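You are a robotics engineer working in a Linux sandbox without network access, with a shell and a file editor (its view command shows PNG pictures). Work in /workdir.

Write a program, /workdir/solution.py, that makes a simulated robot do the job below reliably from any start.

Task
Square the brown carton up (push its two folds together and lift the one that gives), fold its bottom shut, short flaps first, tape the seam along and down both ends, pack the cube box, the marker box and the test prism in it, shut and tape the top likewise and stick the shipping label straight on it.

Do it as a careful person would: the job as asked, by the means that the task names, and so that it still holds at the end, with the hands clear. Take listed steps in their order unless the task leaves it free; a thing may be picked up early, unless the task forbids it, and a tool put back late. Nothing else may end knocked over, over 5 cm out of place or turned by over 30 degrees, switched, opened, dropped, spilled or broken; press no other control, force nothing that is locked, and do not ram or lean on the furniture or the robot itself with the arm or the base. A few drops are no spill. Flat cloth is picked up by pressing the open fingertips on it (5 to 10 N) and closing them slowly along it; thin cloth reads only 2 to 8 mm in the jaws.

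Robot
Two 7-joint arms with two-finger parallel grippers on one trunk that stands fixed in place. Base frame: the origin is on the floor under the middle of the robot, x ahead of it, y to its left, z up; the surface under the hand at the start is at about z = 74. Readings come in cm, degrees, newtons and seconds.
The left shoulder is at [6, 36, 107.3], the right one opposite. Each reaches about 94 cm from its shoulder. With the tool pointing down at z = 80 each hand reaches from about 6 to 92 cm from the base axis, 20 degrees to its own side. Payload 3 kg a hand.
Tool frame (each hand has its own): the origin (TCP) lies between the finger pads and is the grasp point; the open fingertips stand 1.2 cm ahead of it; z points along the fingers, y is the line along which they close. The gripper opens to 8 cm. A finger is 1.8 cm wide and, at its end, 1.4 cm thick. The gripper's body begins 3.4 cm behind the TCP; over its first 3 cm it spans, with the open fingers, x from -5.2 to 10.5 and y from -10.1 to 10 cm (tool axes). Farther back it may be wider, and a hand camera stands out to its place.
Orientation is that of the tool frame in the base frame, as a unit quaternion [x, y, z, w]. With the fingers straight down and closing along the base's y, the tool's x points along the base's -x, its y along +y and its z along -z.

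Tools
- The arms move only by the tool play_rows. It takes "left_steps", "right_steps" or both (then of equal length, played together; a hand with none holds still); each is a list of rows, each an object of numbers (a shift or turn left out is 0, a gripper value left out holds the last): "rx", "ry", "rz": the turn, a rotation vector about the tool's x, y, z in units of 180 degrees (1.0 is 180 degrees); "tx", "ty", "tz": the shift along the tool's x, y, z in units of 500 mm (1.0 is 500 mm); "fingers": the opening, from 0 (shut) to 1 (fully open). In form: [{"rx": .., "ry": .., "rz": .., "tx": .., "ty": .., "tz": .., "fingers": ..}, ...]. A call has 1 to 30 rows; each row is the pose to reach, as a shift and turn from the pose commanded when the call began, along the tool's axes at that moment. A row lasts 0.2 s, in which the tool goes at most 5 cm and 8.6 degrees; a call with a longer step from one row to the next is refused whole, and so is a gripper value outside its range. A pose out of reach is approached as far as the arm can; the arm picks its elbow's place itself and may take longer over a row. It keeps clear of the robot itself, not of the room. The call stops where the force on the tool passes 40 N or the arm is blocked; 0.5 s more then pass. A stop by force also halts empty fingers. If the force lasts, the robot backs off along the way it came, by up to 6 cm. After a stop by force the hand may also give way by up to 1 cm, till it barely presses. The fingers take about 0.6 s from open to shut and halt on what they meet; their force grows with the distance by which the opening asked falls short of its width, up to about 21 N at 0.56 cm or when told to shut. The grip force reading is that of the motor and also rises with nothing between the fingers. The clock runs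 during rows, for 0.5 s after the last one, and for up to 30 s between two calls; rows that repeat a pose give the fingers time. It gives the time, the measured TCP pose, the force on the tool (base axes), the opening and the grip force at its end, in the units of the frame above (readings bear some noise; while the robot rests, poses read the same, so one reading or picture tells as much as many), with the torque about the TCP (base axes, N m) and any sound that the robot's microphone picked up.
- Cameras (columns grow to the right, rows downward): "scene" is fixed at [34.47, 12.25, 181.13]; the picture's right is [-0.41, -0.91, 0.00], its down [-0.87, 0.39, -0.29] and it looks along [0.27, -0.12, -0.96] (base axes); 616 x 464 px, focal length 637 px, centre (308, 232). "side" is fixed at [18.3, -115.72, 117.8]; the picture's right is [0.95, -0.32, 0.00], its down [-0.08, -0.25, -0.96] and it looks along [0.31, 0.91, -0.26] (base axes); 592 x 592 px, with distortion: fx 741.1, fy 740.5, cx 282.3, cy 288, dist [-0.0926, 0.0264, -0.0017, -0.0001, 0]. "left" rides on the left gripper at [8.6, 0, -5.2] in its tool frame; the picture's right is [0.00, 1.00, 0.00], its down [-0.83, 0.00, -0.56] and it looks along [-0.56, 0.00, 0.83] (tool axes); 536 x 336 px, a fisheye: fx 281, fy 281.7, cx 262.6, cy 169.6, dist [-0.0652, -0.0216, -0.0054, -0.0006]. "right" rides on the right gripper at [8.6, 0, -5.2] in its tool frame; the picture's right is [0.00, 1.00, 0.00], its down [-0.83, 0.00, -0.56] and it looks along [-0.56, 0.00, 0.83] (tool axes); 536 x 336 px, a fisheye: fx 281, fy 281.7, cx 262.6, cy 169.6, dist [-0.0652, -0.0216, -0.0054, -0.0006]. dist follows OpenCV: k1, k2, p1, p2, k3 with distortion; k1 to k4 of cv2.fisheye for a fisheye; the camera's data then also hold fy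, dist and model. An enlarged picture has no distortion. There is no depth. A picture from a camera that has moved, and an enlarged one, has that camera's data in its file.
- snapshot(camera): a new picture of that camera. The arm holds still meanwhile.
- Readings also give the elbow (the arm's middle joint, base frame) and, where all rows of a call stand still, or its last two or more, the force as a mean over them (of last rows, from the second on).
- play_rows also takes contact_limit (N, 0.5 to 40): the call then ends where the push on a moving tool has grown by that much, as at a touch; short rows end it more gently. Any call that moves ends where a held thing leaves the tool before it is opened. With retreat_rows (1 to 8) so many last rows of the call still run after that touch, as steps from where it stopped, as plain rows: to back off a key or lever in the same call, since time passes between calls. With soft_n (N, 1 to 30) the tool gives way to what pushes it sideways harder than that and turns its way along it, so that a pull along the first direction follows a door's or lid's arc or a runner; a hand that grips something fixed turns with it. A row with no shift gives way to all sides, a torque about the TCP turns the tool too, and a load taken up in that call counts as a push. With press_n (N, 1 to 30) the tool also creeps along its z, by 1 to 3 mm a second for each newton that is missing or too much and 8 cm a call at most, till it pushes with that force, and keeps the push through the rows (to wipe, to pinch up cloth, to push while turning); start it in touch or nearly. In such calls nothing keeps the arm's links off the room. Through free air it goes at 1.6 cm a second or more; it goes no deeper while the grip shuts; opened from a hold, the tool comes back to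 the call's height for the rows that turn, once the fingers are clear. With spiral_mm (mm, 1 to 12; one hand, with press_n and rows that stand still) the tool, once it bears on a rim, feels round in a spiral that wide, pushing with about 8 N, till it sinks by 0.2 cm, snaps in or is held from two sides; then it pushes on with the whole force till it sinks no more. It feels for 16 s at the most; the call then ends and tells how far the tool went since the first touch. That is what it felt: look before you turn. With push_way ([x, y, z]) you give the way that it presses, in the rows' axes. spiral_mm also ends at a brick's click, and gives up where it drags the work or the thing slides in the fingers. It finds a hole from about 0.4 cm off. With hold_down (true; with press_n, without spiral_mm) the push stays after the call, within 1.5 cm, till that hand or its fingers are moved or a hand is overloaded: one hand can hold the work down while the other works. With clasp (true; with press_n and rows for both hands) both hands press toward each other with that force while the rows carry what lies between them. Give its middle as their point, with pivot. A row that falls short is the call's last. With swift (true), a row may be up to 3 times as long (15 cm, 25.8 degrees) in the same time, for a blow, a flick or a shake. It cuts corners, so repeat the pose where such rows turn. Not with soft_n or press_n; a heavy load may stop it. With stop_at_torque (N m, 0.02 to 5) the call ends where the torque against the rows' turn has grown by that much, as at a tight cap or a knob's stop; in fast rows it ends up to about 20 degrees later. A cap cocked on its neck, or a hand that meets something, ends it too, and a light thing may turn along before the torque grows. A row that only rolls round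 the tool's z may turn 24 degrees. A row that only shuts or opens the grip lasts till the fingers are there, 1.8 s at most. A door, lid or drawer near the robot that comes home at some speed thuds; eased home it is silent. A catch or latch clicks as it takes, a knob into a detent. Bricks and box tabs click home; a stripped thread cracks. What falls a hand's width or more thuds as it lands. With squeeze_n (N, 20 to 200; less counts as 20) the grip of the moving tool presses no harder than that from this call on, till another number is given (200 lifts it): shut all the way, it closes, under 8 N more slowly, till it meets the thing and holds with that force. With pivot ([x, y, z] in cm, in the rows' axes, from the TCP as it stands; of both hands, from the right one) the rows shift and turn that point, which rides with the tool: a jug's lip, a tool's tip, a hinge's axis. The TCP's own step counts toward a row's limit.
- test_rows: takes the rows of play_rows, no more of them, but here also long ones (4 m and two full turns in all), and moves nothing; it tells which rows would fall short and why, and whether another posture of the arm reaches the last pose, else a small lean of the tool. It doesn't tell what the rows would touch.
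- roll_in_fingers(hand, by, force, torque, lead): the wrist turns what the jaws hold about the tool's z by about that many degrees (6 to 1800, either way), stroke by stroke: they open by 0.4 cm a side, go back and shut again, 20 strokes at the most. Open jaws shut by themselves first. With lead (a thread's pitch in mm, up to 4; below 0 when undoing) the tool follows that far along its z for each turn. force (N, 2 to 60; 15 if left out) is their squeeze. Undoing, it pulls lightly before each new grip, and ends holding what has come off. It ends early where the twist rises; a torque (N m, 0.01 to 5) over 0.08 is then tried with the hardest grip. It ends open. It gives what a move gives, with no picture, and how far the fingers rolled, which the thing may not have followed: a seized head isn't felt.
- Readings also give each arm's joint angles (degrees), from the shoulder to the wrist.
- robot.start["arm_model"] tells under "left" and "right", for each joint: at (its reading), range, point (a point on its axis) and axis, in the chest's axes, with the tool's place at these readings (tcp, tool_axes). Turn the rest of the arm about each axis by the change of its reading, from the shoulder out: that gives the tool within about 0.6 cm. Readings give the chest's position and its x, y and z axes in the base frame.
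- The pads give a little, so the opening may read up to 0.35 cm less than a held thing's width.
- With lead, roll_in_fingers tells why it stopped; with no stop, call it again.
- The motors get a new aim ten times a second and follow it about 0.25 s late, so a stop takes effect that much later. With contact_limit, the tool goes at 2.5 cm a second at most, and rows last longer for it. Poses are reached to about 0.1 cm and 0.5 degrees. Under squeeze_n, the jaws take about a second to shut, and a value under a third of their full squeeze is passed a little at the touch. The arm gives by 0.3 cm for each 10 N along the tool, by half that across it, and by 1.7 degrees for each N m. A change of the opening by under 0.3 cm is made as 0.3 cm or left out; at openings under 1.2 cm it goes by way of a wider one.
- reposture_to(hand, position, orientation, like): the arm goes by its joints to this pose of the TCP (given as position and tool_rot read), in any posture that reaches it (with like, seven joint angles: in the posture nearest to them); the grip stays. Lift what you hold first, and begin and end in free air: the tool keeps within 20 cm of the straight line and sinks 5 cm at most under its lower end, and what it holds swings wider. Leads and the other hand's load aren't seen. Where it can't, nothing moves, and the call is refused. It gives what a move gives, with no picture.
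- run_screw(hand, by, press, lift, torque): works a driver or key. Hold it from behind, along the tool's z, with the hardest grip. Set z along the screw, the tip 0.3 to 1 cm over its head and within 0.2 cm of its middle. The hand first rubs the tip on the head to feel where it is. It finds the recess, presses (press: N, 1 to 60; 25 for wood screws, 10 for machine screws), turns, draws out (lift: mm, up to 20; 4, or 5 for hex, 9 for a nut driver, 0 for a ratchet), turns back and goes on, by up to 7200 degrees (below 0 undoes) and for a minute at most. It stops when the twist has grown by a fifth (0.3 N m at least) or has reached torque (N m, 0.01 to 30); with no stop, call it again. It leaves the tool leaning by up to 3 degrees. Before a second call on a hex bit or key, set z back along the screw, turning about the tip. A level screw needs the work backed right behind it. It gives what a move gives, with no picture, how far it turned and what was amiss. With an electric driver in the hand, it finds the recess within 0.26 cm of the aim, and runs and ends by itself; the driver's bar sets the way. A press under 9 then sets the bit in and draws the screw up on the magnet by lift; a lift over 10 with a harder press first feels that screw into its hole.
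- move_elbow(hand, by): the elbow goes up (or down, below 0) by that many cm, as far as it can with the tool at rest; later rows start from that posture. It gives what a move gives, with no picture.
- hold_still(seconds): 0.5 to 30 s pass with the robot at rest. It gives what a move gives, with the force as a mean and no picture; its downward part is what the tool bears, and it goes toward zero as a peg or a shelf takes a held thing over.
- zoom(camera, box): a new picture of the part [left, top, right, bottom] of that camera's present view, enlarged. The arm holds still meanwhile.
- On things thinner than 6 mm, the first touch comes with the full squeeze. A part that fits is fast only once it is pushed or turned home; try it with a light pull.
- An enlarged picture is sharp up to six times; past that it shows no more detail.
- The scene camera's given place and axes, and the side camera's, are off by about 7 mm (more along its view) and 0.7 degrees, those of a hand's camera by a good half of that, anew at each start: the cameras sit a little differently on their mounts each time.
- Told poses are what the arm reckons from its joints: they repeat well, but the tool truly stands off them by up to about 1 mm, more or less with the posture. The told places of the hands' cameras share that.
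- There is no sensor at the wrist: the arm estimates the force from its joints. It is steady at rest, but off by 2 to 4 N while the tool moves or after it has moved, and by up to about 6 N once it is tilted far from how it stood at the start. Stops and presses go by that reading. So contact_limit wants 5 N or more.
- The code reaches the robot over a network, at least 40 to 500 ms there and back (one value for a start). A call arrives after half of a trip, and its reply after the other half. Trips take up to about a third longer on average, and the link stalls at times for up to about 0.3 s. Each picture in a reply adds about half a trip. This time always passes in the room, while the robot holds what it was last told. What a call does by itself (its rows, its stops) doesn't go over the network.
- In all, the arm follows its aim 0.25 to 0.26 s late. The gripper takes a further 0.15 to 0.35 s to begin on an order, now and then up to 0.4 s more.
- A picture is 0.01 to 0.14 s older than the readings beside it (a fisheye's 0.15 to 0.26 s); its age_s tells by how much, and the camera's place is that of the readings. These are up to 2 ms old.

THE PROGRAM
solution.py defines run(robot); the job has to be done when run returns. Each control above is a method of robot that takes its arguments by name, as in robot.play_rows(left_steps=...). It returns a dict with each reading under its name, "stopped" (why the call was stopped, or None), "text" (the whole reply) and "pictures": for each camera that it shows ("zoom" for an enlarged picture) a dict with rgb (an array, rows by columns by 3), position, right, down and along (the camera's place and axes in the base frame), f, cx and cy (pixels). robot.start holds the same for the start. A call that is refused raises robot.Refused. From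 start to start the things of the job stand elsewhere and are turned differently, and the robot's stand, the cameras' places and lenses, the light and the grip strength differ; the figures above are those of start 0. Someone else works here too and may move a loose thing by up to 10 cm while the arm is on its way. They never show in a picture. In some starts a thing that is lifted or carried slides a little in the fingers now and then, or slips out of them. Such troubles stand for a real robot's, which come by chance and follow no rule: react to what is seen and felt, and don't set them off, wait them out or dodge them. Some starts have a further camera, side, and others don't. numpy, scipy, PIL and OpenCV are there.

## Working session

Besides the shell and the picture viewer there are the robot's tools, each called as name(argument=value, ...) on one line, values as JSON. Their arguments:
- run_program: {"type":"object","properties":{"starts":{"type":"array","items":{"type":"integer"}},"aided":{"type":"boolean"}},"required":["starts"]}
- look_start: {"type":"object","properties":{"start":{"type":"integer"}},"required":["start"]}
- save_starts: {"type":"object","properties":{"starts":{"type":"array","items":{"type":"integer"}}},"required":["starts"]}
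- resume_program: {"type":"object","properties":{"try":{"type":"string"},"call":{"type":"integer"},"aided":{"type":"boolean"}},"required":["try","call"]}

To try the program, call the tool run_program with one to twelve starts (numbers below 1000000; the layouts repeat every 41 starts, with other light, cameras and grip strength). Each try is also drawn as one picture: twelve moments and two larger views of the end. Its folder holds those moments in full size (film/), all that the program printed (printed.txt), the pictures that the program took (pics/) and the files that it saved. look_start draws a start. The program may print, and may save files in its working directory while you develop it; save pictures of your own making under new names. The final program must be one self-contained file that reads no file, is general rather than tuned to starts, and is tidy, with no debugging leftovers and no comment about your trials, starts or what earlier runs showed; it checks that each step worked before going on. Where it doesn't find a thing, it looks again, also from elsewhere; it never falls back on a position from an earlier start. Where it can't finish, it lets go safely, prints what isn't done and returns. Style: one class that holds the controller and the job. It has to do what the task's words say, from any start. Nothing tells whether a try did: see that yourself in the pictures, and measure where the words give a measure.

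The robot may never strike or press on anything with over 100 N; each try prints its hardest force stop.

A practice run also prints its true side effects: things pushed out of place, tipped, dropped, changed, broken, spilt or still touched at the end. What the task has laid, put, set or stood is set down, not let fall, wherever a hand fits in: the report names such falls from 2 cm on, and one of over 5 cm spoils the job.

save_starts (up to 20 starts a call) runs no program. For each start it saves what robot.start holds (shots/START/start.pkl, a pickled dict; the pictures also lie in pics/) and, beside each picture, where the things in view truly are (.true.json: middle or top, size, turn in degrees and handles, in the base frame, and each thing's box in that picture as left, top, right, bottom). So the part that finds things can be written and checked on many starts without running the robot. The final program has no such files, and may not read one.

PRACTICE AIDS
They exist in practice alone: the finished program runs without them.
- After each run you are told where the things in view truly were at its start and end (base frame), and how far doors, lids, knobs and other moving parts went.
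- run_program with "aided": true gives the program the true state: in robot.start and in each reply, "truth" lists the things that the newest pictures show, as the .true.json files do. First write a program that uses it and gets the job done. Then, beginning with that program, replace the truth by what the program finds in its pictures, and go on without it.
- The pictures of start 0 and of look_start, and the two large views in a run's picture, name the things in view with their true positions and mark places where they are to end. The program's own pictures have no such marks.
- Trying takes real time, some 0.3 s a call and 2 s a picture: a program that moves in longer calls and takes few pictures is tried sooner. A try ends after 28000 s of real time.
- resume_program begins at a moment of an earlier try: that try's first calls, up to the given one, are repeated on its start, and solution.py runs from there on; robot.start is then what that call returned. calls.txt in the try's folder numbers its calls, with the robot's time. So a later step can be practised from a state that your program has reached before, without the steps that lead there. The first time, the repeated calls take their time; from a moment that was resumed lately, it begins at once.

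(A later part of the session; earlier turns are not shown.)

```bash
cd /workdir; ls; wc -l src/*.py; cat mk; cat src/a_head.py
```

```text
__pycache__
aid.py
dev.py
ex0.py
ex1.py
fl.py
gn.py
kp.py
ks.py
lay.py
lib.py
mk
mont.py
old
ortho.py
pics
plan.py
runs
shots
slow.py
solution.py
sq.py
src
start0
su.py
v
vt.py
  217 src/a_head.py
  224 src/b_vision.py
  267 src/c_robot.py
  330 src/d_look.py
  251 src/e_square.py
   83 src/f_fold.py
   39 src/g_tape.py
   13 src/y_run.py
 1424 total
#!/usr/bin/env python
"""./mk [first=STAGE] [last=STAGE] [from=RUNDIR:STAGE] [quiet] [final] [extra.py]"""
import sys,glob,base64,pickle,types
o=dict(a.split('=') if '=' in a else (a,1) for a in sys.argv[1:])
src=''.join(open(f).read() for f in sorted(glob.glob('/workdir/src/*.py')))
if 'final' not in o:
    st=None
    if 'from' in o:
        d,s=o['from'].split(':'); d=glob.glob(f'/workdir/runs/{d}*')[0]; S=pickle.load(open(f'{d}/state_{s}.pkl','rb'))
        for c in S['camera'].values(): c.rgb=c.rgb*0
        import zlib
        st=base64.b64encode(zlib.compress(pickle.dumps(S))).decode(); print('resume',d.split('/')[-1],'call',S['ncall'])
    src+=open('/workdir/aid.py').read().replace('base64.b64decode(STATE)','__import__("zlib").decompress(base64.b64decode(STATE))')
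    src+=f'\nFIRST,LAST,STATE,LOUD,LOUDPLAN={o.get("first")!r},{o.get("last")!r},{st!r},{"quiet" not in o},{"plans" in o}\n'
    for k in o:
        if k.endswith('.py'): src+=open('/workdir/'+k).read()
compile(src,'solution.py','exec'); open('/workdir/solution.py','w').write(src)
"""Erect a carton, pack it, tape it shut and label it, with two arms and their hand cameras.

Lengths are in cm and angles in degrees, in the robot's base frame. A pose is (position, axes).
"""
from types import SimpleNamespace

import cv2
import numpy as np
from scipy.spatial.transform import Rotation

X, Y, Z = np.eye(3)
HANDS = ("left", "right")
TABLE = 74.0
TIP = 1.2  # the fingertips stand this far ahead of the TCP

# The carton: inner length and width, height of its walls, width of its flaps, thickness of the card.
LENGTH, WIDTH, WALL, FLAP, SHORT_FLAP, CARD = 22.0, 16.0, 10.1, 8.0, 7.65, 0.35
SQUEEZE = 0.5  # each hand aims this far into a wall that it clasps


class Stopped(RuntimeError):
    """A move did not go as it should; the step may be tried again."""


class Unseen(RuntimeError):
    """The pictures do not show what was looked for."""


# ---------------------------------------------------------------- geometry

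def vec(*values):
    return np.array(values, float)


def unit(v):
    return np.asarray(v, float) / np.linalg.norm(v)


def sin(angle):
    return np.sin(np.radians(angle))


def cos(angle):
    return np.cos(np.radians(angle))


def wrap(angle, period=360.0):
    return (angle + period / 2) % period - period / 2


def heading(v):
    return np.degrees(np.arctan2(v[1], v[0]))


def turn(axis, angle):
    return Rotation.from_rotvec(unit(axis) * np.radians(angle)).as_matrix()


def frame(z, x=None, y=None):
    """Axes with the given z, and with x or y as near as can be to the one given."""
    z = unit(z)
    x = unit(x - z * (x @ z)) if y is None else unit(np.cross(y, z))
    return np.column_stack([x, np.cross(z, x), z])


def leaning(side, lean):
    """Direction of fingers that point down from a hand which leans toward `side`."""
    return -Z * cos(lean) - side * sin(lean)


def shifted(pose, by):
    return (pose[0] + by, *pose[1:])


def angle_between(a, b):
    return np.degrees(np.arccos(np.clip((np.trace(a.T @ b) - 1) / 2, -1, 1)))


def blend(a, b, count):
    """`count` even steps from pose a to pose b."""
    twist = Rotation.from_matrix(a[1].T @ b[1]).as_rotvec()
    return [(a[0] + (b[0] - a[0]) * f, a[1] @ Rotation.from_rotvec(twist * f).as_matrix(), *b[2:])
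            for f in np.arange(1, count + 1) / count]


def in_steps(paths, step, swing):
    """Cut paths of equal length, whose poses are reached together, into short steps."""
    out = {hand: [path[0]] for hand, path in paths.items()}
    for i in range(1, len(next(iter(paths.values())))):
        need = max(max(np.linalg.norm(p[i][0] - p[i - 1][0]) / step, angle_between(p[i - 1][1], p[i][1]) / swing)
                   for p in paths.values())
        for hand, path in paths.items():
            out[hand] += blend(path[i - 1], path[i], max(1, int(np.ceil(need - 1e-3))))
    return out


def block(middle, axes, size):
    """A cuboid, as an obstacle."""
    return np.asarray(middle, float), axes, np.asarray(size, float) / 2


def corners(box):
    signs = np.array([(i, j, k) for i in (-1, 1) for j in (-1, 1) for k in (-1, 1)])
    return box[0] + (signs * box[2]) @ box[1].T


def distance_to(points, box):
    d = np.abs((points - box[0]) @ box[1]) - box[2]
    return np.linalg.norm(np.maximum(d, 0), axis=-1) + np.minimum(d.max(-1), 0)


def place(x, y, yaw, **more):
    """Where a thing stands on the table."""
    axes = turn(Z, yaw)
    return SimpleNamespace(at=vec(x, y, TABLE), yaw=yaw, axes=axes, u=axes[:, 0], v=axes[:, 1], **more)


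# ---------------------------------------------------------------- kinematics

# Spheres (place in the tool frame, radius) that cover the hand; the last four stand for what it holds.
HAND_BALLS = [((0, 0, -13), 4.5), ((0, -6, -12.5), 3), ((0, -7.3, -6.7), 3.4), ((0, -2.5, -6.7), 3.4),
              ((0, 2.5, -6.7), 3.4), ((0, 7.3, -6.7), 3.4), ((9.3, 0, -6.3), 1.9), ((5.5, 0, -8), 1.2),
              ((-3.6, 0, -6.2), 2.1), ((0, -3.6, -1), 2.2), ((0, 3.6, -1), 2.2)] + [((0, 0, -1), 2)] * 4
LINK_BALLS = 14


def arm_model(data, origin, axes):
    """Joint axes of one arm in the base frame, and spheres that cover its links."""
    point = np.array(data["point"]) @ axes + origin
    axis = np.array([unit(a) for a in data["axis"]]) @ axes
    tcp = np.array(data["tcp"]) @ axes + origin
    tool = Rotation.from_matrix((np.array(data["tool_axes"]) @ axes).T).as_matrix()
    fore, bulge = axis[4] * np.sign(axis[4] @ (point[4] - point[3])), -axis[5]
    balls = [(1, point[1] + 5.5 * axis[1], 6.5), (1, point[1] - 5.5 * axis[1], 6.5), (1, (point[1] + point[2]) / 2, 6),
             (2, point[2], 6), (2, point[3] + 5.5 * axis[3], 6.2), (3, point[3] - 5.5 * axis[3], 6.2),
             (3, point[4] - 36 * fore, 6), (4, point[4] - 27 * fore, 6), (4, point[4] - 19 * fore + 3 * bulge, 5.5),
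             (4, point[4] - 10 * fore + 8 * bulge, 4), (4, point[4] + 8 * bulge, 5), (5, point[4], 5.5),
             (5, tcp - 24.5 * tool[:, 2], 5), (5, tcp - 18.5 * tool[:, 2], 5)]
    balls += [(6, tcp + tool @ at, radius) for at, radius in HAND_BALLS]
    link, ball, radius = map(np.array, zip(*balls))
    return SimpleNamespace(zero=np.array(data["at"]), limits=np.array(data["range"]), point=point, axis=axis,
                           skew=np.array([np.cross(np.eye(3), a) for a in axis]), tcp=tcp, tool=tool,
                           link=link, ball=ball, radius=radius.astype(float))


def chain(arm, q):
    """Turn and shift of each link, for many postures at once."""
    a = np.radians(q - arm.zero)[:, :, None, None]
    own = np.eye(3) + np.sin(a) * arm.skew + (1 - np.cos(a)) * (arm.skew @ arm.skew)
    offset = arm.point - (own @ arm.point[:, :, None])[..., 0]
    axes, shift = own.copy(), offset.copy()
    for i in range(1, 7):
        shift[:, i] = shift[:, i - 1] + (axes[:, i - 1] @ offset[:, i, :, None])[..., 0]
        axes[:, i] = axes[:, i - 1] @ own[:, i]
    return axes, shift


def tool_pose(arm, q):
    axes, shift = chain(arm, q[None])
    return axes[0, 6] @ arm.tcp + shift[0, 6], axes[0, 6] @ arm.tool


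def arm_balls(arm, q):
    axes, shift = chain(arm, q.reshape(-1, 7))
    balls = (axes[:, arm.link] @ arm.ball[:, :, None])[..., 0] + shift[:, arm.link]
    return balls.reshape(*q.shape[:-1], -1, 3)


def solve(arm, q, pose, rounds=3):
    """Least joint motions that take the postures q to the pose, and how far each falls short."""
    for _ in range(rounds):
        axes, shift = chain(arm, q)
        tcp = axes[:, 6] @ arm.tcp + shift[:, 6]
        point, axis = (axes @ arm.point[:, :, None])[..., 0] + shift, (axes @ arm.axis[:, :, None])[..., 0]
        twist = Rotation.from_matrix(pose[1] @ (axes[:, 6] @ arm.tool).transpose(0, 2, 1)).as_rotvec()
        error = np.hstack([(pose[0] - tcp) / 30, twist])
        size = np.linalg.norm(error, axis=1)
        error *= np.minimum(1, 0.4 / (size + 1e-9))[:, None]
        jac = np.concatenate([np.cross(axis, tcp[:, None] - point) / 30, axis], 2)
        change = jac @ np.linalg.solve(jac.transpose(0, 2, 1) @ jac + 1e-3 * np.eye(6), error[..., None])
        q = np.clip(q + np.degrees(change[..., 0]), *arm.limits.T)
    return q, size * 30


def postures(arm, pose, near):
    """Distinct postures that reach the pose."""
    random = np.random.default_rng(0)
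    q = arm.limits.mean(1) + random.uniform(-0.45, 0.45, (200, 7)) * np.ptp(arm.limits, axis=1)
    q[:, 3] = random.uniform(70, 150, len(q))
    q[:40] = near + random.normal(0, 1, (40, 7)) * np.linspace(0, 40, 40)[:, None]
    q, short = solve(arm, q, pose, 30)
    q = q[short < 0.05]
    return q[np.sort(np.unique(np.round(q / 14), axis=0, return_index=True)[1])]


def follow(arm, q, poses):
    """How the postures q go along the poses, and how far each falls short at worst."""
    trace, worst = [], np.zeros(len(q))
    for pose in poses:
        q, short = solve(arm, q, pose)
        trace.append(q)
        worst = np.maximum(worst, short)
    return np.array(trace), worst


def ball_gap(a, a_radius, b, b_radius):
    """Gaps between two sets of spheres, pair by pair."""
    squared = (a * a).sum(-1)[..., None] + (b * b).sum(-1)[..., None, :] - 2 * a @ np.swapaxes(b, -1, -2)
    return np.sqrt(np.maximum(squared, 0)) - a_radius[:, None] - b_radius


def hand_gap(poses, boxes):
    """Least gap between a hand at these poses and the boxes."""
    at, radius = map(np.array, zip(*HAND_BALLS[:9], HAND_BALLS[-1]))
    balls = np.array([pose[0] + at @ pose[1].T for pose in poses])
    return min((distance_to(balls, box) - radius).min() for box in boxes)
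```

```bash
cd /workdir; cat src/c_robot.py
```

```text
def other(hand):
    return HANDS[hand == "left"]


class CartonJob:
    """The controller of both arms, and the job."""

    def __init__(self, robot):
        self.robot, self.now = robot, robot.start
        origin, axes = np.array(self.now["chest position"]), np.array(self.now["chest axes"])
        self.arm = {hand: arm_model(self.now["arm_model"][hand], origin, axes) for hand in HANDS}
        self.aim = {hand: self.pose(hand) for hand in HANDS}
        self.camera = {hand: self.camera_of(hand, self.now["pictures"][hand]) for hand in HANDS}
        self.trunk = block(origin * (1, 1, 0.5), np.eye(3), (26, 86, origin[2]))
        self.things = {}
        self.near_edge, self.right_end, self.left_end = 20.0, -90.0, 70.0
        self.gun = self.gun_home = self.carton = self.label = self.leaflet = self.station = self.lying_place = None
        self.items = {}
        self.held = dict.fromkeys(HANDS)
        self.lower = OPEN

    # ------------------------------------------------------------ readings and plain moves

    def call(self, control, **arguments):
        reply = getattr(self.robot, control)(**arguments)
        if "left_position" in reply:
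            self.now = reply
        return reply

    def pose(self, hand):
        return vec(*self.now[hand + "_position"]), Rotation.from_quat(self.now[hand + "_tool_rot"]).as_matrix()

    def joints(self, hand):
        return vec(*self.now[hand + "_joint angles"])

    def force(self, hand):
        return vec(*self.now.get(hand + "_mean force", self.now[hand + "_force"]))

    def opening(self, hand):
        return self.now[hand + "_grip_width"]

    def wait(self, seconds):
        self.call("hold_still", seconds=seconds)

    def try_move(self, step=3.5, swing=7.5, rest=2, options=None, **paths):
        """Take the hands through poses, each with an opening or not; gives the reason if they stopped."""
        count = max(len(path) for path in paths.values())
        paths = {hand: [self.aim[hand], *path] + [path[-1]] * (count - len(path)) for hand, path in paths.items()}
        rows = {hand: path[1:] + path[-1:] * rest for hand, path in in_steps(paths, step, swing).items()}
        while any(rows.values()):
            size = min(next((i for i, row in enumerate(path[:30]) if angle_between(self.aim[hand][1], row[1]) > 160),
                            min(len(path), 30)) for hand, path in rows.items())
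            steps = {hand + "_steps": [self.row(hand, *row) for row in path[:size]] for hand, path in rows.items()}
            reply = self.call("play_rows", **steps, **(options or {}))
            for hand, path in rows.items():
                self.aim[hand], rows[hand] = path[size - 1][:2], path[size:]
            trouble = reply["stopped"] or ("a pose is out of reach" if "out of reach" in reply["text"] else None)
            if trouble:
                self.aim.update({hand: self.pose(hand) for hand in rows})
                return trouble
        return None

    def move(self, **arguments):
        trouble = self.try_move(**arguments)
        if trouble:
            raise Stopped(f"a move was stopped ({trouble})")

    def attempt(self, action, *arguments, **named):
        """Do an action; if it is stopped, take the hands clear. Tells whether it ran to its end."""
        try:
            action(*arguments, **named)
        except Stopped:
            self.back_off()
            return False
        return True

    def back_off(self):
        """Draw the empty hands back along their fingers, and up."""
        paths = {}
        for hand in HANDS:
            position, axes = self.aim[hand]
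            if self.held[hand] is None and position[2] < TABLE + 30:
                if self.opening(hand) < 2:
                    self.try_move(**{hand: [(position, axes, 2.5)]})
                back = position - 3 * axes[:, 2]
                paths[hand] = [(back, axes), (back + Z * max(TABLE + 30 - back[2], 0), axes)]
        if paths:
            self.try_move(step=1.5, **paths)

    def row(self, hand, position, axes, opening=None):
        start, start_axes = self.aim[hand]
        shift = start_axes.T @ (position - start) / 50
        twist = Rotation.from_matrix(start_axes.T @ axes).as_rotvec() / np.pi
        row = dict(zip(("tx", "ty", "tz", "rx", "ry", "rz"), map(float, (*shift, *twist))))
        return row if opening is None else {**row, "fingers": float(opening) / 8}

    def grip(self, **openings):
        self.move(**{hand: [(*self.aim[hand], opening)] for hand, opening in openings.items()})

    def withdraw(self, step=2.5, **shifts):
        self.move(step=step, rest=0, **{hand: [shifted(self.aim[hand], by)] for hand, by in shifts.items()})

    # ------------------------------------------------------------ choosing postures and getting there

    def boxes(self, *without):
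        return [box for name, boxes in self.things.items() if name not in without for box in boxes]

    def room_gap(self, hand, q, count=None, past_other=False):
        """Least gap to the room of the first `count` spheres of the arm, for each posture."""
        arm = self.arm[hand]
        balls, radius = arm_balls(arm, q)[..., :count, :], arm.radius[:count]
        gap = np.minimum(self.left_end + 8 - balls[..., 1], balls[..., 2] - TABLE)
        for box in self.boxes():
            gap = np.minimum(gap, distance_to(balls, box))
        gap[..., 8:] = np.minimum(gap[..., 8:], distance_to(balls[..., 8:, :], self.trunk))
        gap = np.minimum((gap - radius).min(-1), (arm.limits[3, 1] - 8 - q[..., 3]) / 2)
        if count is None:
            gap = np.minimum(gap, 2 + ball_gap(balls[..., 16:, :], radius[16:], balls[..., :8, :], radius[:8]).min((-1, -2)))
        if past_other:
            second = self.arm[other(hand)]
            fixed = arm_balls(second, self.joints(other(hand)))
            gap = np.minimum(gap, ball_gap(balls, radius, fixed, second.radius).min((-1, -2)) - 1.5)
        return gap

    def ways(self, hand, poses, start=None):
        """The best joint traces along the poses, and their costs."""
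        arm, now = self.arm[hand], self.joints(hand)
        q = postures(arm, poses[0], now) if start is None else start[None]
        if not len(q):
            return np.tile(now, (len(poses), 1, 1)), vec(1e4)
        trace, short = follow(arm, q, poses)
        margin = np.minimum(trace - arm.limits[:, 0], arm.limits[:, 1] - trace).min((0, 2))
        speed = np.abs(np.diff(trace, axis=0, prepend=trace[:1])).max((0, 2))
        gap = self.room_gap(hand, trace, LINK_BALLS).min(0)
        cost = (np.maximum(4 - gap, 0) ** 2 + np.maximum(4 - margin / 5, 0) ** 2 + np.maximum(speed / 5 - 3, 0) ** 2
                + 100 * np.maximum(short - 0.3, 0) + np.abs(q - now) @ (1, 1, 1, 0.5, 0.6, 0.5, 0.3) / 150)
        best = np.argsort(cost)[:14]
        return trace[:, best], cost[best]

    def plan(self, keep=(), **paths):
        """The cost of the best postures from which the hands can follow the paths, and those postures.

        Hands named in `keep` begin in the posture that they have.
        """
        count = max(len(path) for path in paths.values())
        poses = in_steps({hand: list(path) + [path[-1]] * (count - len(path)) for hand, path in paths.items()}, 4.5, 9)
        found = {hand: self.ways(hand, path, self.joints(hand) if hand in keep else None) for hand, path in poses.items()}
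        if len(found) == 1:
            (hand, (trace, cost)), = found.items()
            return cost[0], {hand: trace[:, 0]}
        (left, left_cost), (right, right_cost) = found["left"], found["right"]
        some = np.linspace(0, len(left) - 1, min(len(left), 16)).astype(int)
        gap = ball_gap(arm_balls(self.arm["left"], left[some])[:, :, None], self.arm["left"].radius,
                       arm_balls(self.arm["right"], right[some])[:, None], self.arm["right"].radius)
        gap[..., LINK_BALLS:, LINK_BALLS:] = 99
        cost = left_cost[:, None] + right_cost + np.maximum(5 - gap.min((0, 3, 4)), 0) ** 2
        i, j = np.unravel_index(cost.argmin(), cost.shape)
        return cost[i, j], {"left": left[:, i], "right": right[:, j]}

    def prepare(self, *choices, keep=()):
        """Bring the hands to the start of the best of these sets of paths; gives its number."""
        plans = [self.plan(keep, **paths) for paths in choices]
        best = int(np.argmin([cost for cost, _ in plans]))
        cost, traces = plans[best]
        if cost > 60:
            raise RuntimeError("the arms have no posture for the next move")
        goals = {hand: trace[0] for hand, trace in traces.items() if hand not in keep}
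        if len(traces) == 1:
            (hand, trace), = traces.items()
            if self.room_gap(hand, trace, past_other=True).min() < min(3, self.room_gap(hand, trace).min()):
                self.retire(other(hand))
        self.travel(**goals)
        for hand in goals:
            self.aim[hand] = self.pose(hand)
        return best

    def route(self, hand, goal, seed=0):
        """Postures by way of which the arm gets to the goal clear of everything, or None."""
        arm, start, random = self.arm[hand], self.joints(hand), np.random.default_rng(seed)
        ends = self.room_gap(hand, np.array([start, goal]), past_other=True)
        if ends[1] < min(0.5, self.room_gap(hand, goal[None])[0]):
            return None
        knots = np.linspace(start, goal, 4)[None]
        for scatter in (0, 25, 15, 40, 15, 8)[seed > 0:]:
            knots = np.repeat(knots, 100 if scatter else 1, 0)
            knots[1:, 1:3] += scatter * (random.normal(size=(len(knots) - 1, 2, 7)) * 0.6
                                         + random.normal(size=(len(knots) - 1, 1, 7)) * 0.8) * vec(1, 0.7, 1, 0.7, 1, 1, 1)
            knots[:, 1:3] = np.clip(knots[:, 1:3], arm.limits[:, 0] + 5, arm.limits[:, 1] - 5)
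            q = np.concatenate([np.linspace(knots[:, i], knots[:, i + 1], 9, axis=1) for i in range(3)], 1)
            way = np.cumsum(np.abs(np.diff(q, axis=1, prepend=q[:, :1])).max(2), 1)
            wanted = np.minimum(3.5, np.minimum(ends[0] + way / 20, ends[1] + (way[:, -1:] - way) / 20))
            lack = np.maximum(wanted - self.room_gap(hand, q, past_other=True), 0).max(1)
            lack[0] += seed > 0 and scatter == 25
            best = np.argmin(lack * 100 + way[:, -1])
            knots = knots[best:best + 1]
            if lack[best] < 0.5:
                return knots[0] if scatter else knots[0, ::3]
        return knots[0] if lack[best] < 2 else None

    def travel(self, **goals):
        """Bring the arms into these postures, one after the other."""
        goals, retired = dict(goals), False
        while goals:
            for hand, goal in goals.items():
                if self.go_round(hand, goal):
                    del goals[hand]
                    break
            else:
                if retired:
                    raise RuntimeError("an arm finds no clear way")
                self.retire(other(next(iter(goals))))
                retired = True

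    def go_round(self, hand, goal):
        """Take the arm to the posture by a clear route, if it has one that the robot accepts."""
        for seed in range(5):
            knots = self.route(hand, goal, seed)
            if knots is None:
                return False
            try:
                for a, b in zip(knots, knots[1:]):
                    self.swing(hand, a, b)
            except self.robot.Refused:
                continue
            return True
        return False

    def swing(self, hand, a, b):
        """Go by the joints from posture a to b, in legs that keep near a straight line."""
        arm = self.arm[hand]
        points = [tool_pose(arm, q)[0] for q in (a, (a + b) / 2, b)]
        bow = np.linalg.norm(points[1] - (points[0] + points[2]) / 2)
        if bow > 6 or points[1][2] < min(points[0][2], points[2][2]) - 2 or np.abs(b - a)[:6].max() > 80:
            self.swing(hand, a, (a + b) / 2)
            self.swing(hand, (a + b) / 2, b)
        elif np.abs(b - self.joints(hand)).max() > 0.7:
            position, axes = tool_pose(arm, b)
            reply = self.call("reposture_to", hand=hand, position=position.tolist(), like=b.tolist(),
                              orientation=Rotation.from_matrix(axes).as_quat().tolist())
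            self.aim[hand] = self.pose(hand)
            if reply["stopped"]:
                raise Stopped(f"an arm was stopped on its way ({reply['stopped']})")

    def lookout(self, hand, target):
        """A pose, out of the other hand's way, whose camera looks at the target."""
        side = unit(vec(-16, 26 if hand == "left" else -26, 0))
        return vec(*target[:2], TABLE + 41) + side * 27, frame(leaning(side, 8), x=side)

    def lookout_posture(self, hand, target):
        arm = self.arm[hand]
        q = postures(arm, self.lookout(hand, target), arm.zero)
        cost = np.abs(q - arm.zero) @ (1, 1, 1, 0.5, 1, 0.5, 0.3) + 20 * np.maximum(4 - self.room_gap(hand, q), 0) ** 2
        return q[cost.argmin()]

    def retire(self, hand):
        if not self.go_round(hand, self.lookout_posture(hand, self.station.at)):
            raise RuntimeError(f"the {hand} arm finds no way back")

    def carry(self, hand, name=None, balls=()):
        """Note what the hand holds, with spheres (place in the tool frame, radius) that cover it."""
        arm = self.arm[hand]
        self.held[hand] = name
        for i, (at, radius) in enumerate((list(balls) + HAND_BALLS[-4:])[:4]):
            arm.ball[i - 4], arm.radius[i - 4] = arm.tcp + arm.tool @ at, radius
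        self.things.pop(name, None)
```

```bash
cd /workdir; cat src/b_vision.py
```

```text
# ---------------------------------------------------------------- pictures

def project(view, points):
    """Pixels of points in a view, which is a pinhole or a fisheye picture."""
    x, y, z = np.moveaxis((points - view.position) @ view.axes, -1, 0)
    if view.dist is None:
        scale = 1 / np.maximum(z, 0.5)
    else:
        off = np.hypot(x, y) + 1e-9
        theta = np.minimum(np.arctan2(off, z), 1.4)
        scale = theta * np.polyval([*view.dist[::-1], 1], theta ** 2) / off
    return np.stack([x * scale, y * scale], -1) * view.focal + view.centre


def on_level(view, pixels, z):
    """Points at height z that these pixels of a pinhole view show."""
    flat = (np.asarray(pixels, float) - view.centre) / view.focal
    rays = np.concatenate([flat, np.ones_like(flat[..., :1])], -1) @ view.axes.T
    return view.position + rays * (z - view.position[2]) / rays[..., 2:]


def sample(image, pixels, outside=0.0):
    pixels = pixels.astype(np.float32)
    return cv2.remap(image, pixels[..., 0], pixels[..., 1], cv2.INTER_LINEAR, borderValue=outside)


def tones(rgb, table):
    """Redness, blueness and lightness of each pixel, as logarithms against the table's colour."""
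    level = np.log((cv2.GaussianBlur(rgb.astype(np.float32), (0, 0), 0.8) + 4) / (table + 4).astype(np.float32))
    return level[..., 0] - level[..., 1], level[..., 2] - level[..., 1], level[..., 1]


COLOURS = {
    "brown": lambda r, b, light: (r - b > 0.15) & (r < 0.55) & (b > -0.9) & (b < -0.06),
    "red": lambda r, b, light: (r > 0.4) & (b > -0.2) & (light > -2),
    "yellow": lambda r, b, light: (b < -0.65) & (r < 0.38) & (light > -1),
    "blue": lambda r, b, light: (b - r > 0.38) & (light > -2),
    "dark": lambda r, b, light: (light < -0.7) & (b - r > 0.02) & (b - r < 0.5),
    "white": lambda r, b, light: (b - r > 0.055) & (b - r < 0.3) & (light > -0.7),
    "pale": lambda r, b, light: (b - r > 0.035) & (light > -0.7),
}


def colour_mask(view, *names):
    return np.any([COLOURS[name](*view.tones) for name in names], axis=0).astype(np.uint8)


def blobs(mask, least):
    """The pixels of each patch of at least that size, largest first."""
    _, labels, stats, _ = cv2.connectedComponentsWithStats(mask)
    order = 1 + np.argsort(-stats[1:, cv2.CC_STAT_AREA])
    return [np.argwhere(labels == i)[:, ::-1] for i in order if stats[i, cv2.CC_STAT_AREA] >= least]


def draw(view, hulls):
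    """The share of each pixel that the convex polygons cover."""
    height, width = view.hidden.shape
    image = np.zeros((2 * height, 2 * width), np.uint8)
    for hull in hulls:
        cv2.fillConvexPoly(image, np.int32(np.clip(hull * 2 + 0.5, -9000, 9000) * 16), 255, shift=4)
    return cv2.resize(image, (width, height), interpolation=cv2.INTER_AREA).astype(np.float32) / 255


def outline(view, solids):
    """The picture of a union of convex solids, and points on its rim: two vertices, a share, a normal."""
    pixels = project(view, np.vstack(solids))
    hulls, first = [], 0
    for solid in solids:
        own = np.float32(pixels[first:first + len(solid)])
        hulls.append(first + cv2.convexHull(own, returnPoints=False)[:, 0])
        first += len(solid)
    drawn = draw(view, [pixels[hull] for hull in hulls])
    a, b = np.concatenate(hulls), np.concatenate([np.roll(hull, -1) for hull in hulls])
    counts = np.minimum(np.linalg.norm(pixels[b] - pixels[a], axis=1) / 3 + 0.5, 300).astype(int)
    share = np.concatenate([(np.arange(n) + 0.5) / max(n, 1) for n in counts])[:, None]
    a, b = np.repeat(a, counts), np.repeat(b, counts)
    edge = pixels[b] - pixels[a]
    normal = edge[:, ::-1] * (1, -1) / np.linalg.norm(edge, axis=1, keepdims=True)
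    at = pixels[a] + edge * share
    keep = np.zeros(len(at), bool)
    if len(at):
        keep = (sample(drawn, (at + 2 * normal)[None])[0] < 0.3) & (sample(view.hidden, at[None], 1.0)[0] < 0.5)
    return drawn, at[keep], a[keep], b[keep], share[keep], normal[keep]


def fit(views, masks, model, start, spread, reaches=(3, 3, 3, 2, 2, 1.2, 1.2, 0.7, 0.7, 0.5, 0.5)):
    """Fit a model's outline to masks; gives its values and the share of the rim that then agrees.

    model(values, view) gives convex solids; `spread` is how far each value may be from `start`.
    """
    start, spread = np.asarray(start, float), np.asarray(spread, float)
    values, agree = start.copy(), 0.0
    for reach in reaches:
        rows, misses = [], []
        for view, mask in zip(views, masks):
            solids = model(values, view)
            drawn, at, a, b, share, normal = outline(view, solids)
            if len(at) < 8:
                continue
            points = np.vstack(solids)
            scale = view.focal[0] / np.mean((points - view.position) @ view.axes[:, 2])
            offsets = np.linspace(-reach, reach, 21) * scale
            lines = at[:, None] + normal[:, None] * offsets[:, None]
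            misses.append(sample((mask - drawn) * (1 - view.hidden), lines).mean(1) * 2 * reach)
            pixels, slopes = project(view, points), []
            for nudge in np.eye(len(values)) * 0.02:
                moved = (project(view, np.vstack(model(values + nudge, view))) - pixels) / 0.02 / scale
                slopes.append(((moved[a] * (1 - share) + moved[b] * share) * normal).sum(1))
            rows.append(np.transpose(slopes))
        if not rows:
            return start, 0.0
        rows, misses = np.vstack(rows), np.concatenate(misses)
        weight = 1 / (1 + (misses / (0.3 * reach if reach < 1 else reach)) ** 2) ** 2 / reach ** 2
        values += np.linalg.solve((rows.T * weight) @ rows + np.diag(spread ** -2),
                                  (rows.T * weight) @ misses + (start - values) / spread ** 2)
        agree = np.mean(np.abs(misses) < 0.6 * reach)
    return values, agree


def resampled(view, axes, focal, centre, size):
    """The view as a pinhole camera at the same place would see it."""
    new = SimpleNamespace(**{**vars(view), "axes": axes, "focal": vec(focal, focal), "centre": centre, "dist": None})
    flat = (np.stack(np.meshgrid(np.arange(size[0]), np.arange(size[1])), -1) - centre) / focal
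    pixels = project(view, view.position + 50 * (flat @ axes[:, :2].T + axes[:, 2]))
    new.rgb, new.tones = sample(view.rgb, pixels), [sample(tone, pixels) for tone in view.tones]
    new.hidden = sample(view.hidden, pixels, 1.0)
    return new


def close_up(view, point, radius, size=220):
    """A square view of the ball of that radius round the point."""
    way = point - view.position
    focal = size / 2 * np.linalg.norm(way) / radius
    return resampled(view, frame(way, x=view.axes[:, 0]), focal, vec(size, size) / 2, (size, size))


def overhead(view):
    """A view straight down in which a pixel shows the same spot of the table for every camera."""
    centre = (view.position[:2] - (15, -90))[::-1] * 3
    return resampled(view, np.column_stack([-Y, -X, -Z]), 3 * (view.position[2] - TABLE), (480, 330) - centre, (480, 330))


# ---------------------------------------------------------------- shapes, as lists of convex solids

def cuboid(low, high):
    return corners(block(np.add(low, high) / 2, np.eye(3), np.subtract(high, low)))


def disc(x, y, radius, *heights):
    return np.array([(x + radius * cos(a), y + radius * sin(a), z) for a in range(0, 360, 15) for z in heights])


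def standing_at(solids, x, y, yaw):
    axes = turn(Z, yaw)
    return [solid @ axes.T + (x, y, TABLE) for solid in solids]


OPEN, SHUT = (0, 0, 0, 0), (90, 90, 90, 90)


def carton_shape(opening, lower, upper):
    """Walls and flaps about the carton's middle: x along it, y across, z toward the upper flaps.

    Walls count from the one at -y, anticlockwise; a flap's angle is 90 when it is folded shut.
    """
    slant = WIDTH * vec(cos(opening), sin(opening), 0) / 2
    ends = [i * LENGTH / 2 * X + j * slant for i, j in ((-1, -1), (1, -1), (1, 1), (-1, 1))]
    solids = []
    for i in range(4):
        a, b = ends[i], ends[(i + 1) % 4]
        along = (b - a) / (LENGTH, WIDTH)[i % 2]
        out, half, width = vec(along[1], -along[0], 0), WALL / 2 - CARD * (i % 2), (FLAP, SHORT_FLAP)[i % 2]
        solids.append(np.array([p + out * d + Z * z for p in (a, b) for d in (0, CARD) for z in (-half, half)]))
        for sign, angle in ((-1, lower[i]), (1, upper[i])):
            way, face = sign * Z * cos(angle) - out * sin(angle), out * cos(angle) + sign * Z * sin(angle)
            solids.append(np.array([p + sign * half * Z + way * r + face * d for p in (a + 0.3 * along, b - 0.3 * along)
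                                    for r in (0, width) for d in (0, CARD)]))
    return solids


def lying_shape(opening, far=OPEN):
    """The carton on its long wall, about the middle of that wall on the table."""
    lift = vec(WIDTH / 2 * cos(opening), 0, WIDTH / 2 * sin(opening) + CARD)
    return [solid[:, [0, 2, 1]] + lift for solid in carton_shape(opening, OPEN, far)]


def upright_shape(opening, lower, upper):
    """The carton on its lower flaps, about the spot of the table under its middle."""
    return [solid + Z * (hinge_height(lower) - WALL / 2) for solid in carton_shape(opening, lower, upper)]


def hinge_height(lower):
    """Height of the upper long flaps' folds above the table."""
    return WALL + (CARD if lower == SHUT else FLAP + 0.1)


# Each item: length, width, height, colours, shape.
ITEMS = {
    "marker box": (9.0, 4.6, 3.4, ("blue",), [cuboid((-4.5, -2.3, 0), (4.5, 2.3, 3.4))]),
    "test prism": (10.0, 4.2, 3.6, ("yellow",),
                   [np.array([(x, 2.1 * cos(a), 1.8 + 2.1 * sin(a)) for x in (-5, 5) for a in range(0, 360, 60)])]),
    "cube box": (8.2, 5.4, 3.0, ("white",), [cuboid((-4.1, -2.7, 0), (4.1, 2.7, 3.0))]),
}

# The tape gun's frame has its origin in the handle's middle, x toward the nose and z along the roller.
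GUN_LEVEL = 2.9
GUN_RED = [cuboid((-6.3, -1, GUN_LEVEL - 1.35), (6.3, 1, GUN_LEVEL + 1.35)), disc(12.3, 2.8, 3.4, 2 * GUN_LEVEL)]
ROLLER, ROLLER_RADIUS = vec(23.4, -3.45, 0), 1.3
GUN_GRIP = vec(5, 0, 0.3), frame(leaning(-X, 12), x=-X)


def gun_boxes(gun):
    """The lying gun as obstacles: handle, roll and nose."""
    parts = (((0, 0, 2.3), 0, (13, 2.4, 4.6)), ((12.6, 2.7, 2.9), 0, (10, 10, 5.8)), ((12.6, 2.7, 2.9), 45, (10, 10, 5.8)),
             ((20.7, -1.8, 2.9), -25, (9, 3.6, 5.8)))
    return [block(gun.at + gun.axes @ at, gun.axes @ turn(Z, yaw), size) for at, yaw, size in parts]


# The label lies on its feeder with its free end toward +x; the leaflet leans back toward +x.
LABEL_LENGTH, LABEL_WIDTH, FEEDER_HEIGHT = 11.4, 7.6, 7.5
LABEL_SHAPE = [cuboid((-LABEL_LENGTH / 2, -LABEL_WIDTH / 2, FEEDER_HEIGHT), (LABEL_LENGTH / 2, LABEL_WIDTH / 2, FEEDER_HEIGHT))]
LEAFLET = block((7.65, 0, 13.25), turn(Y, 30), (0.4, 42, 30.6))
```

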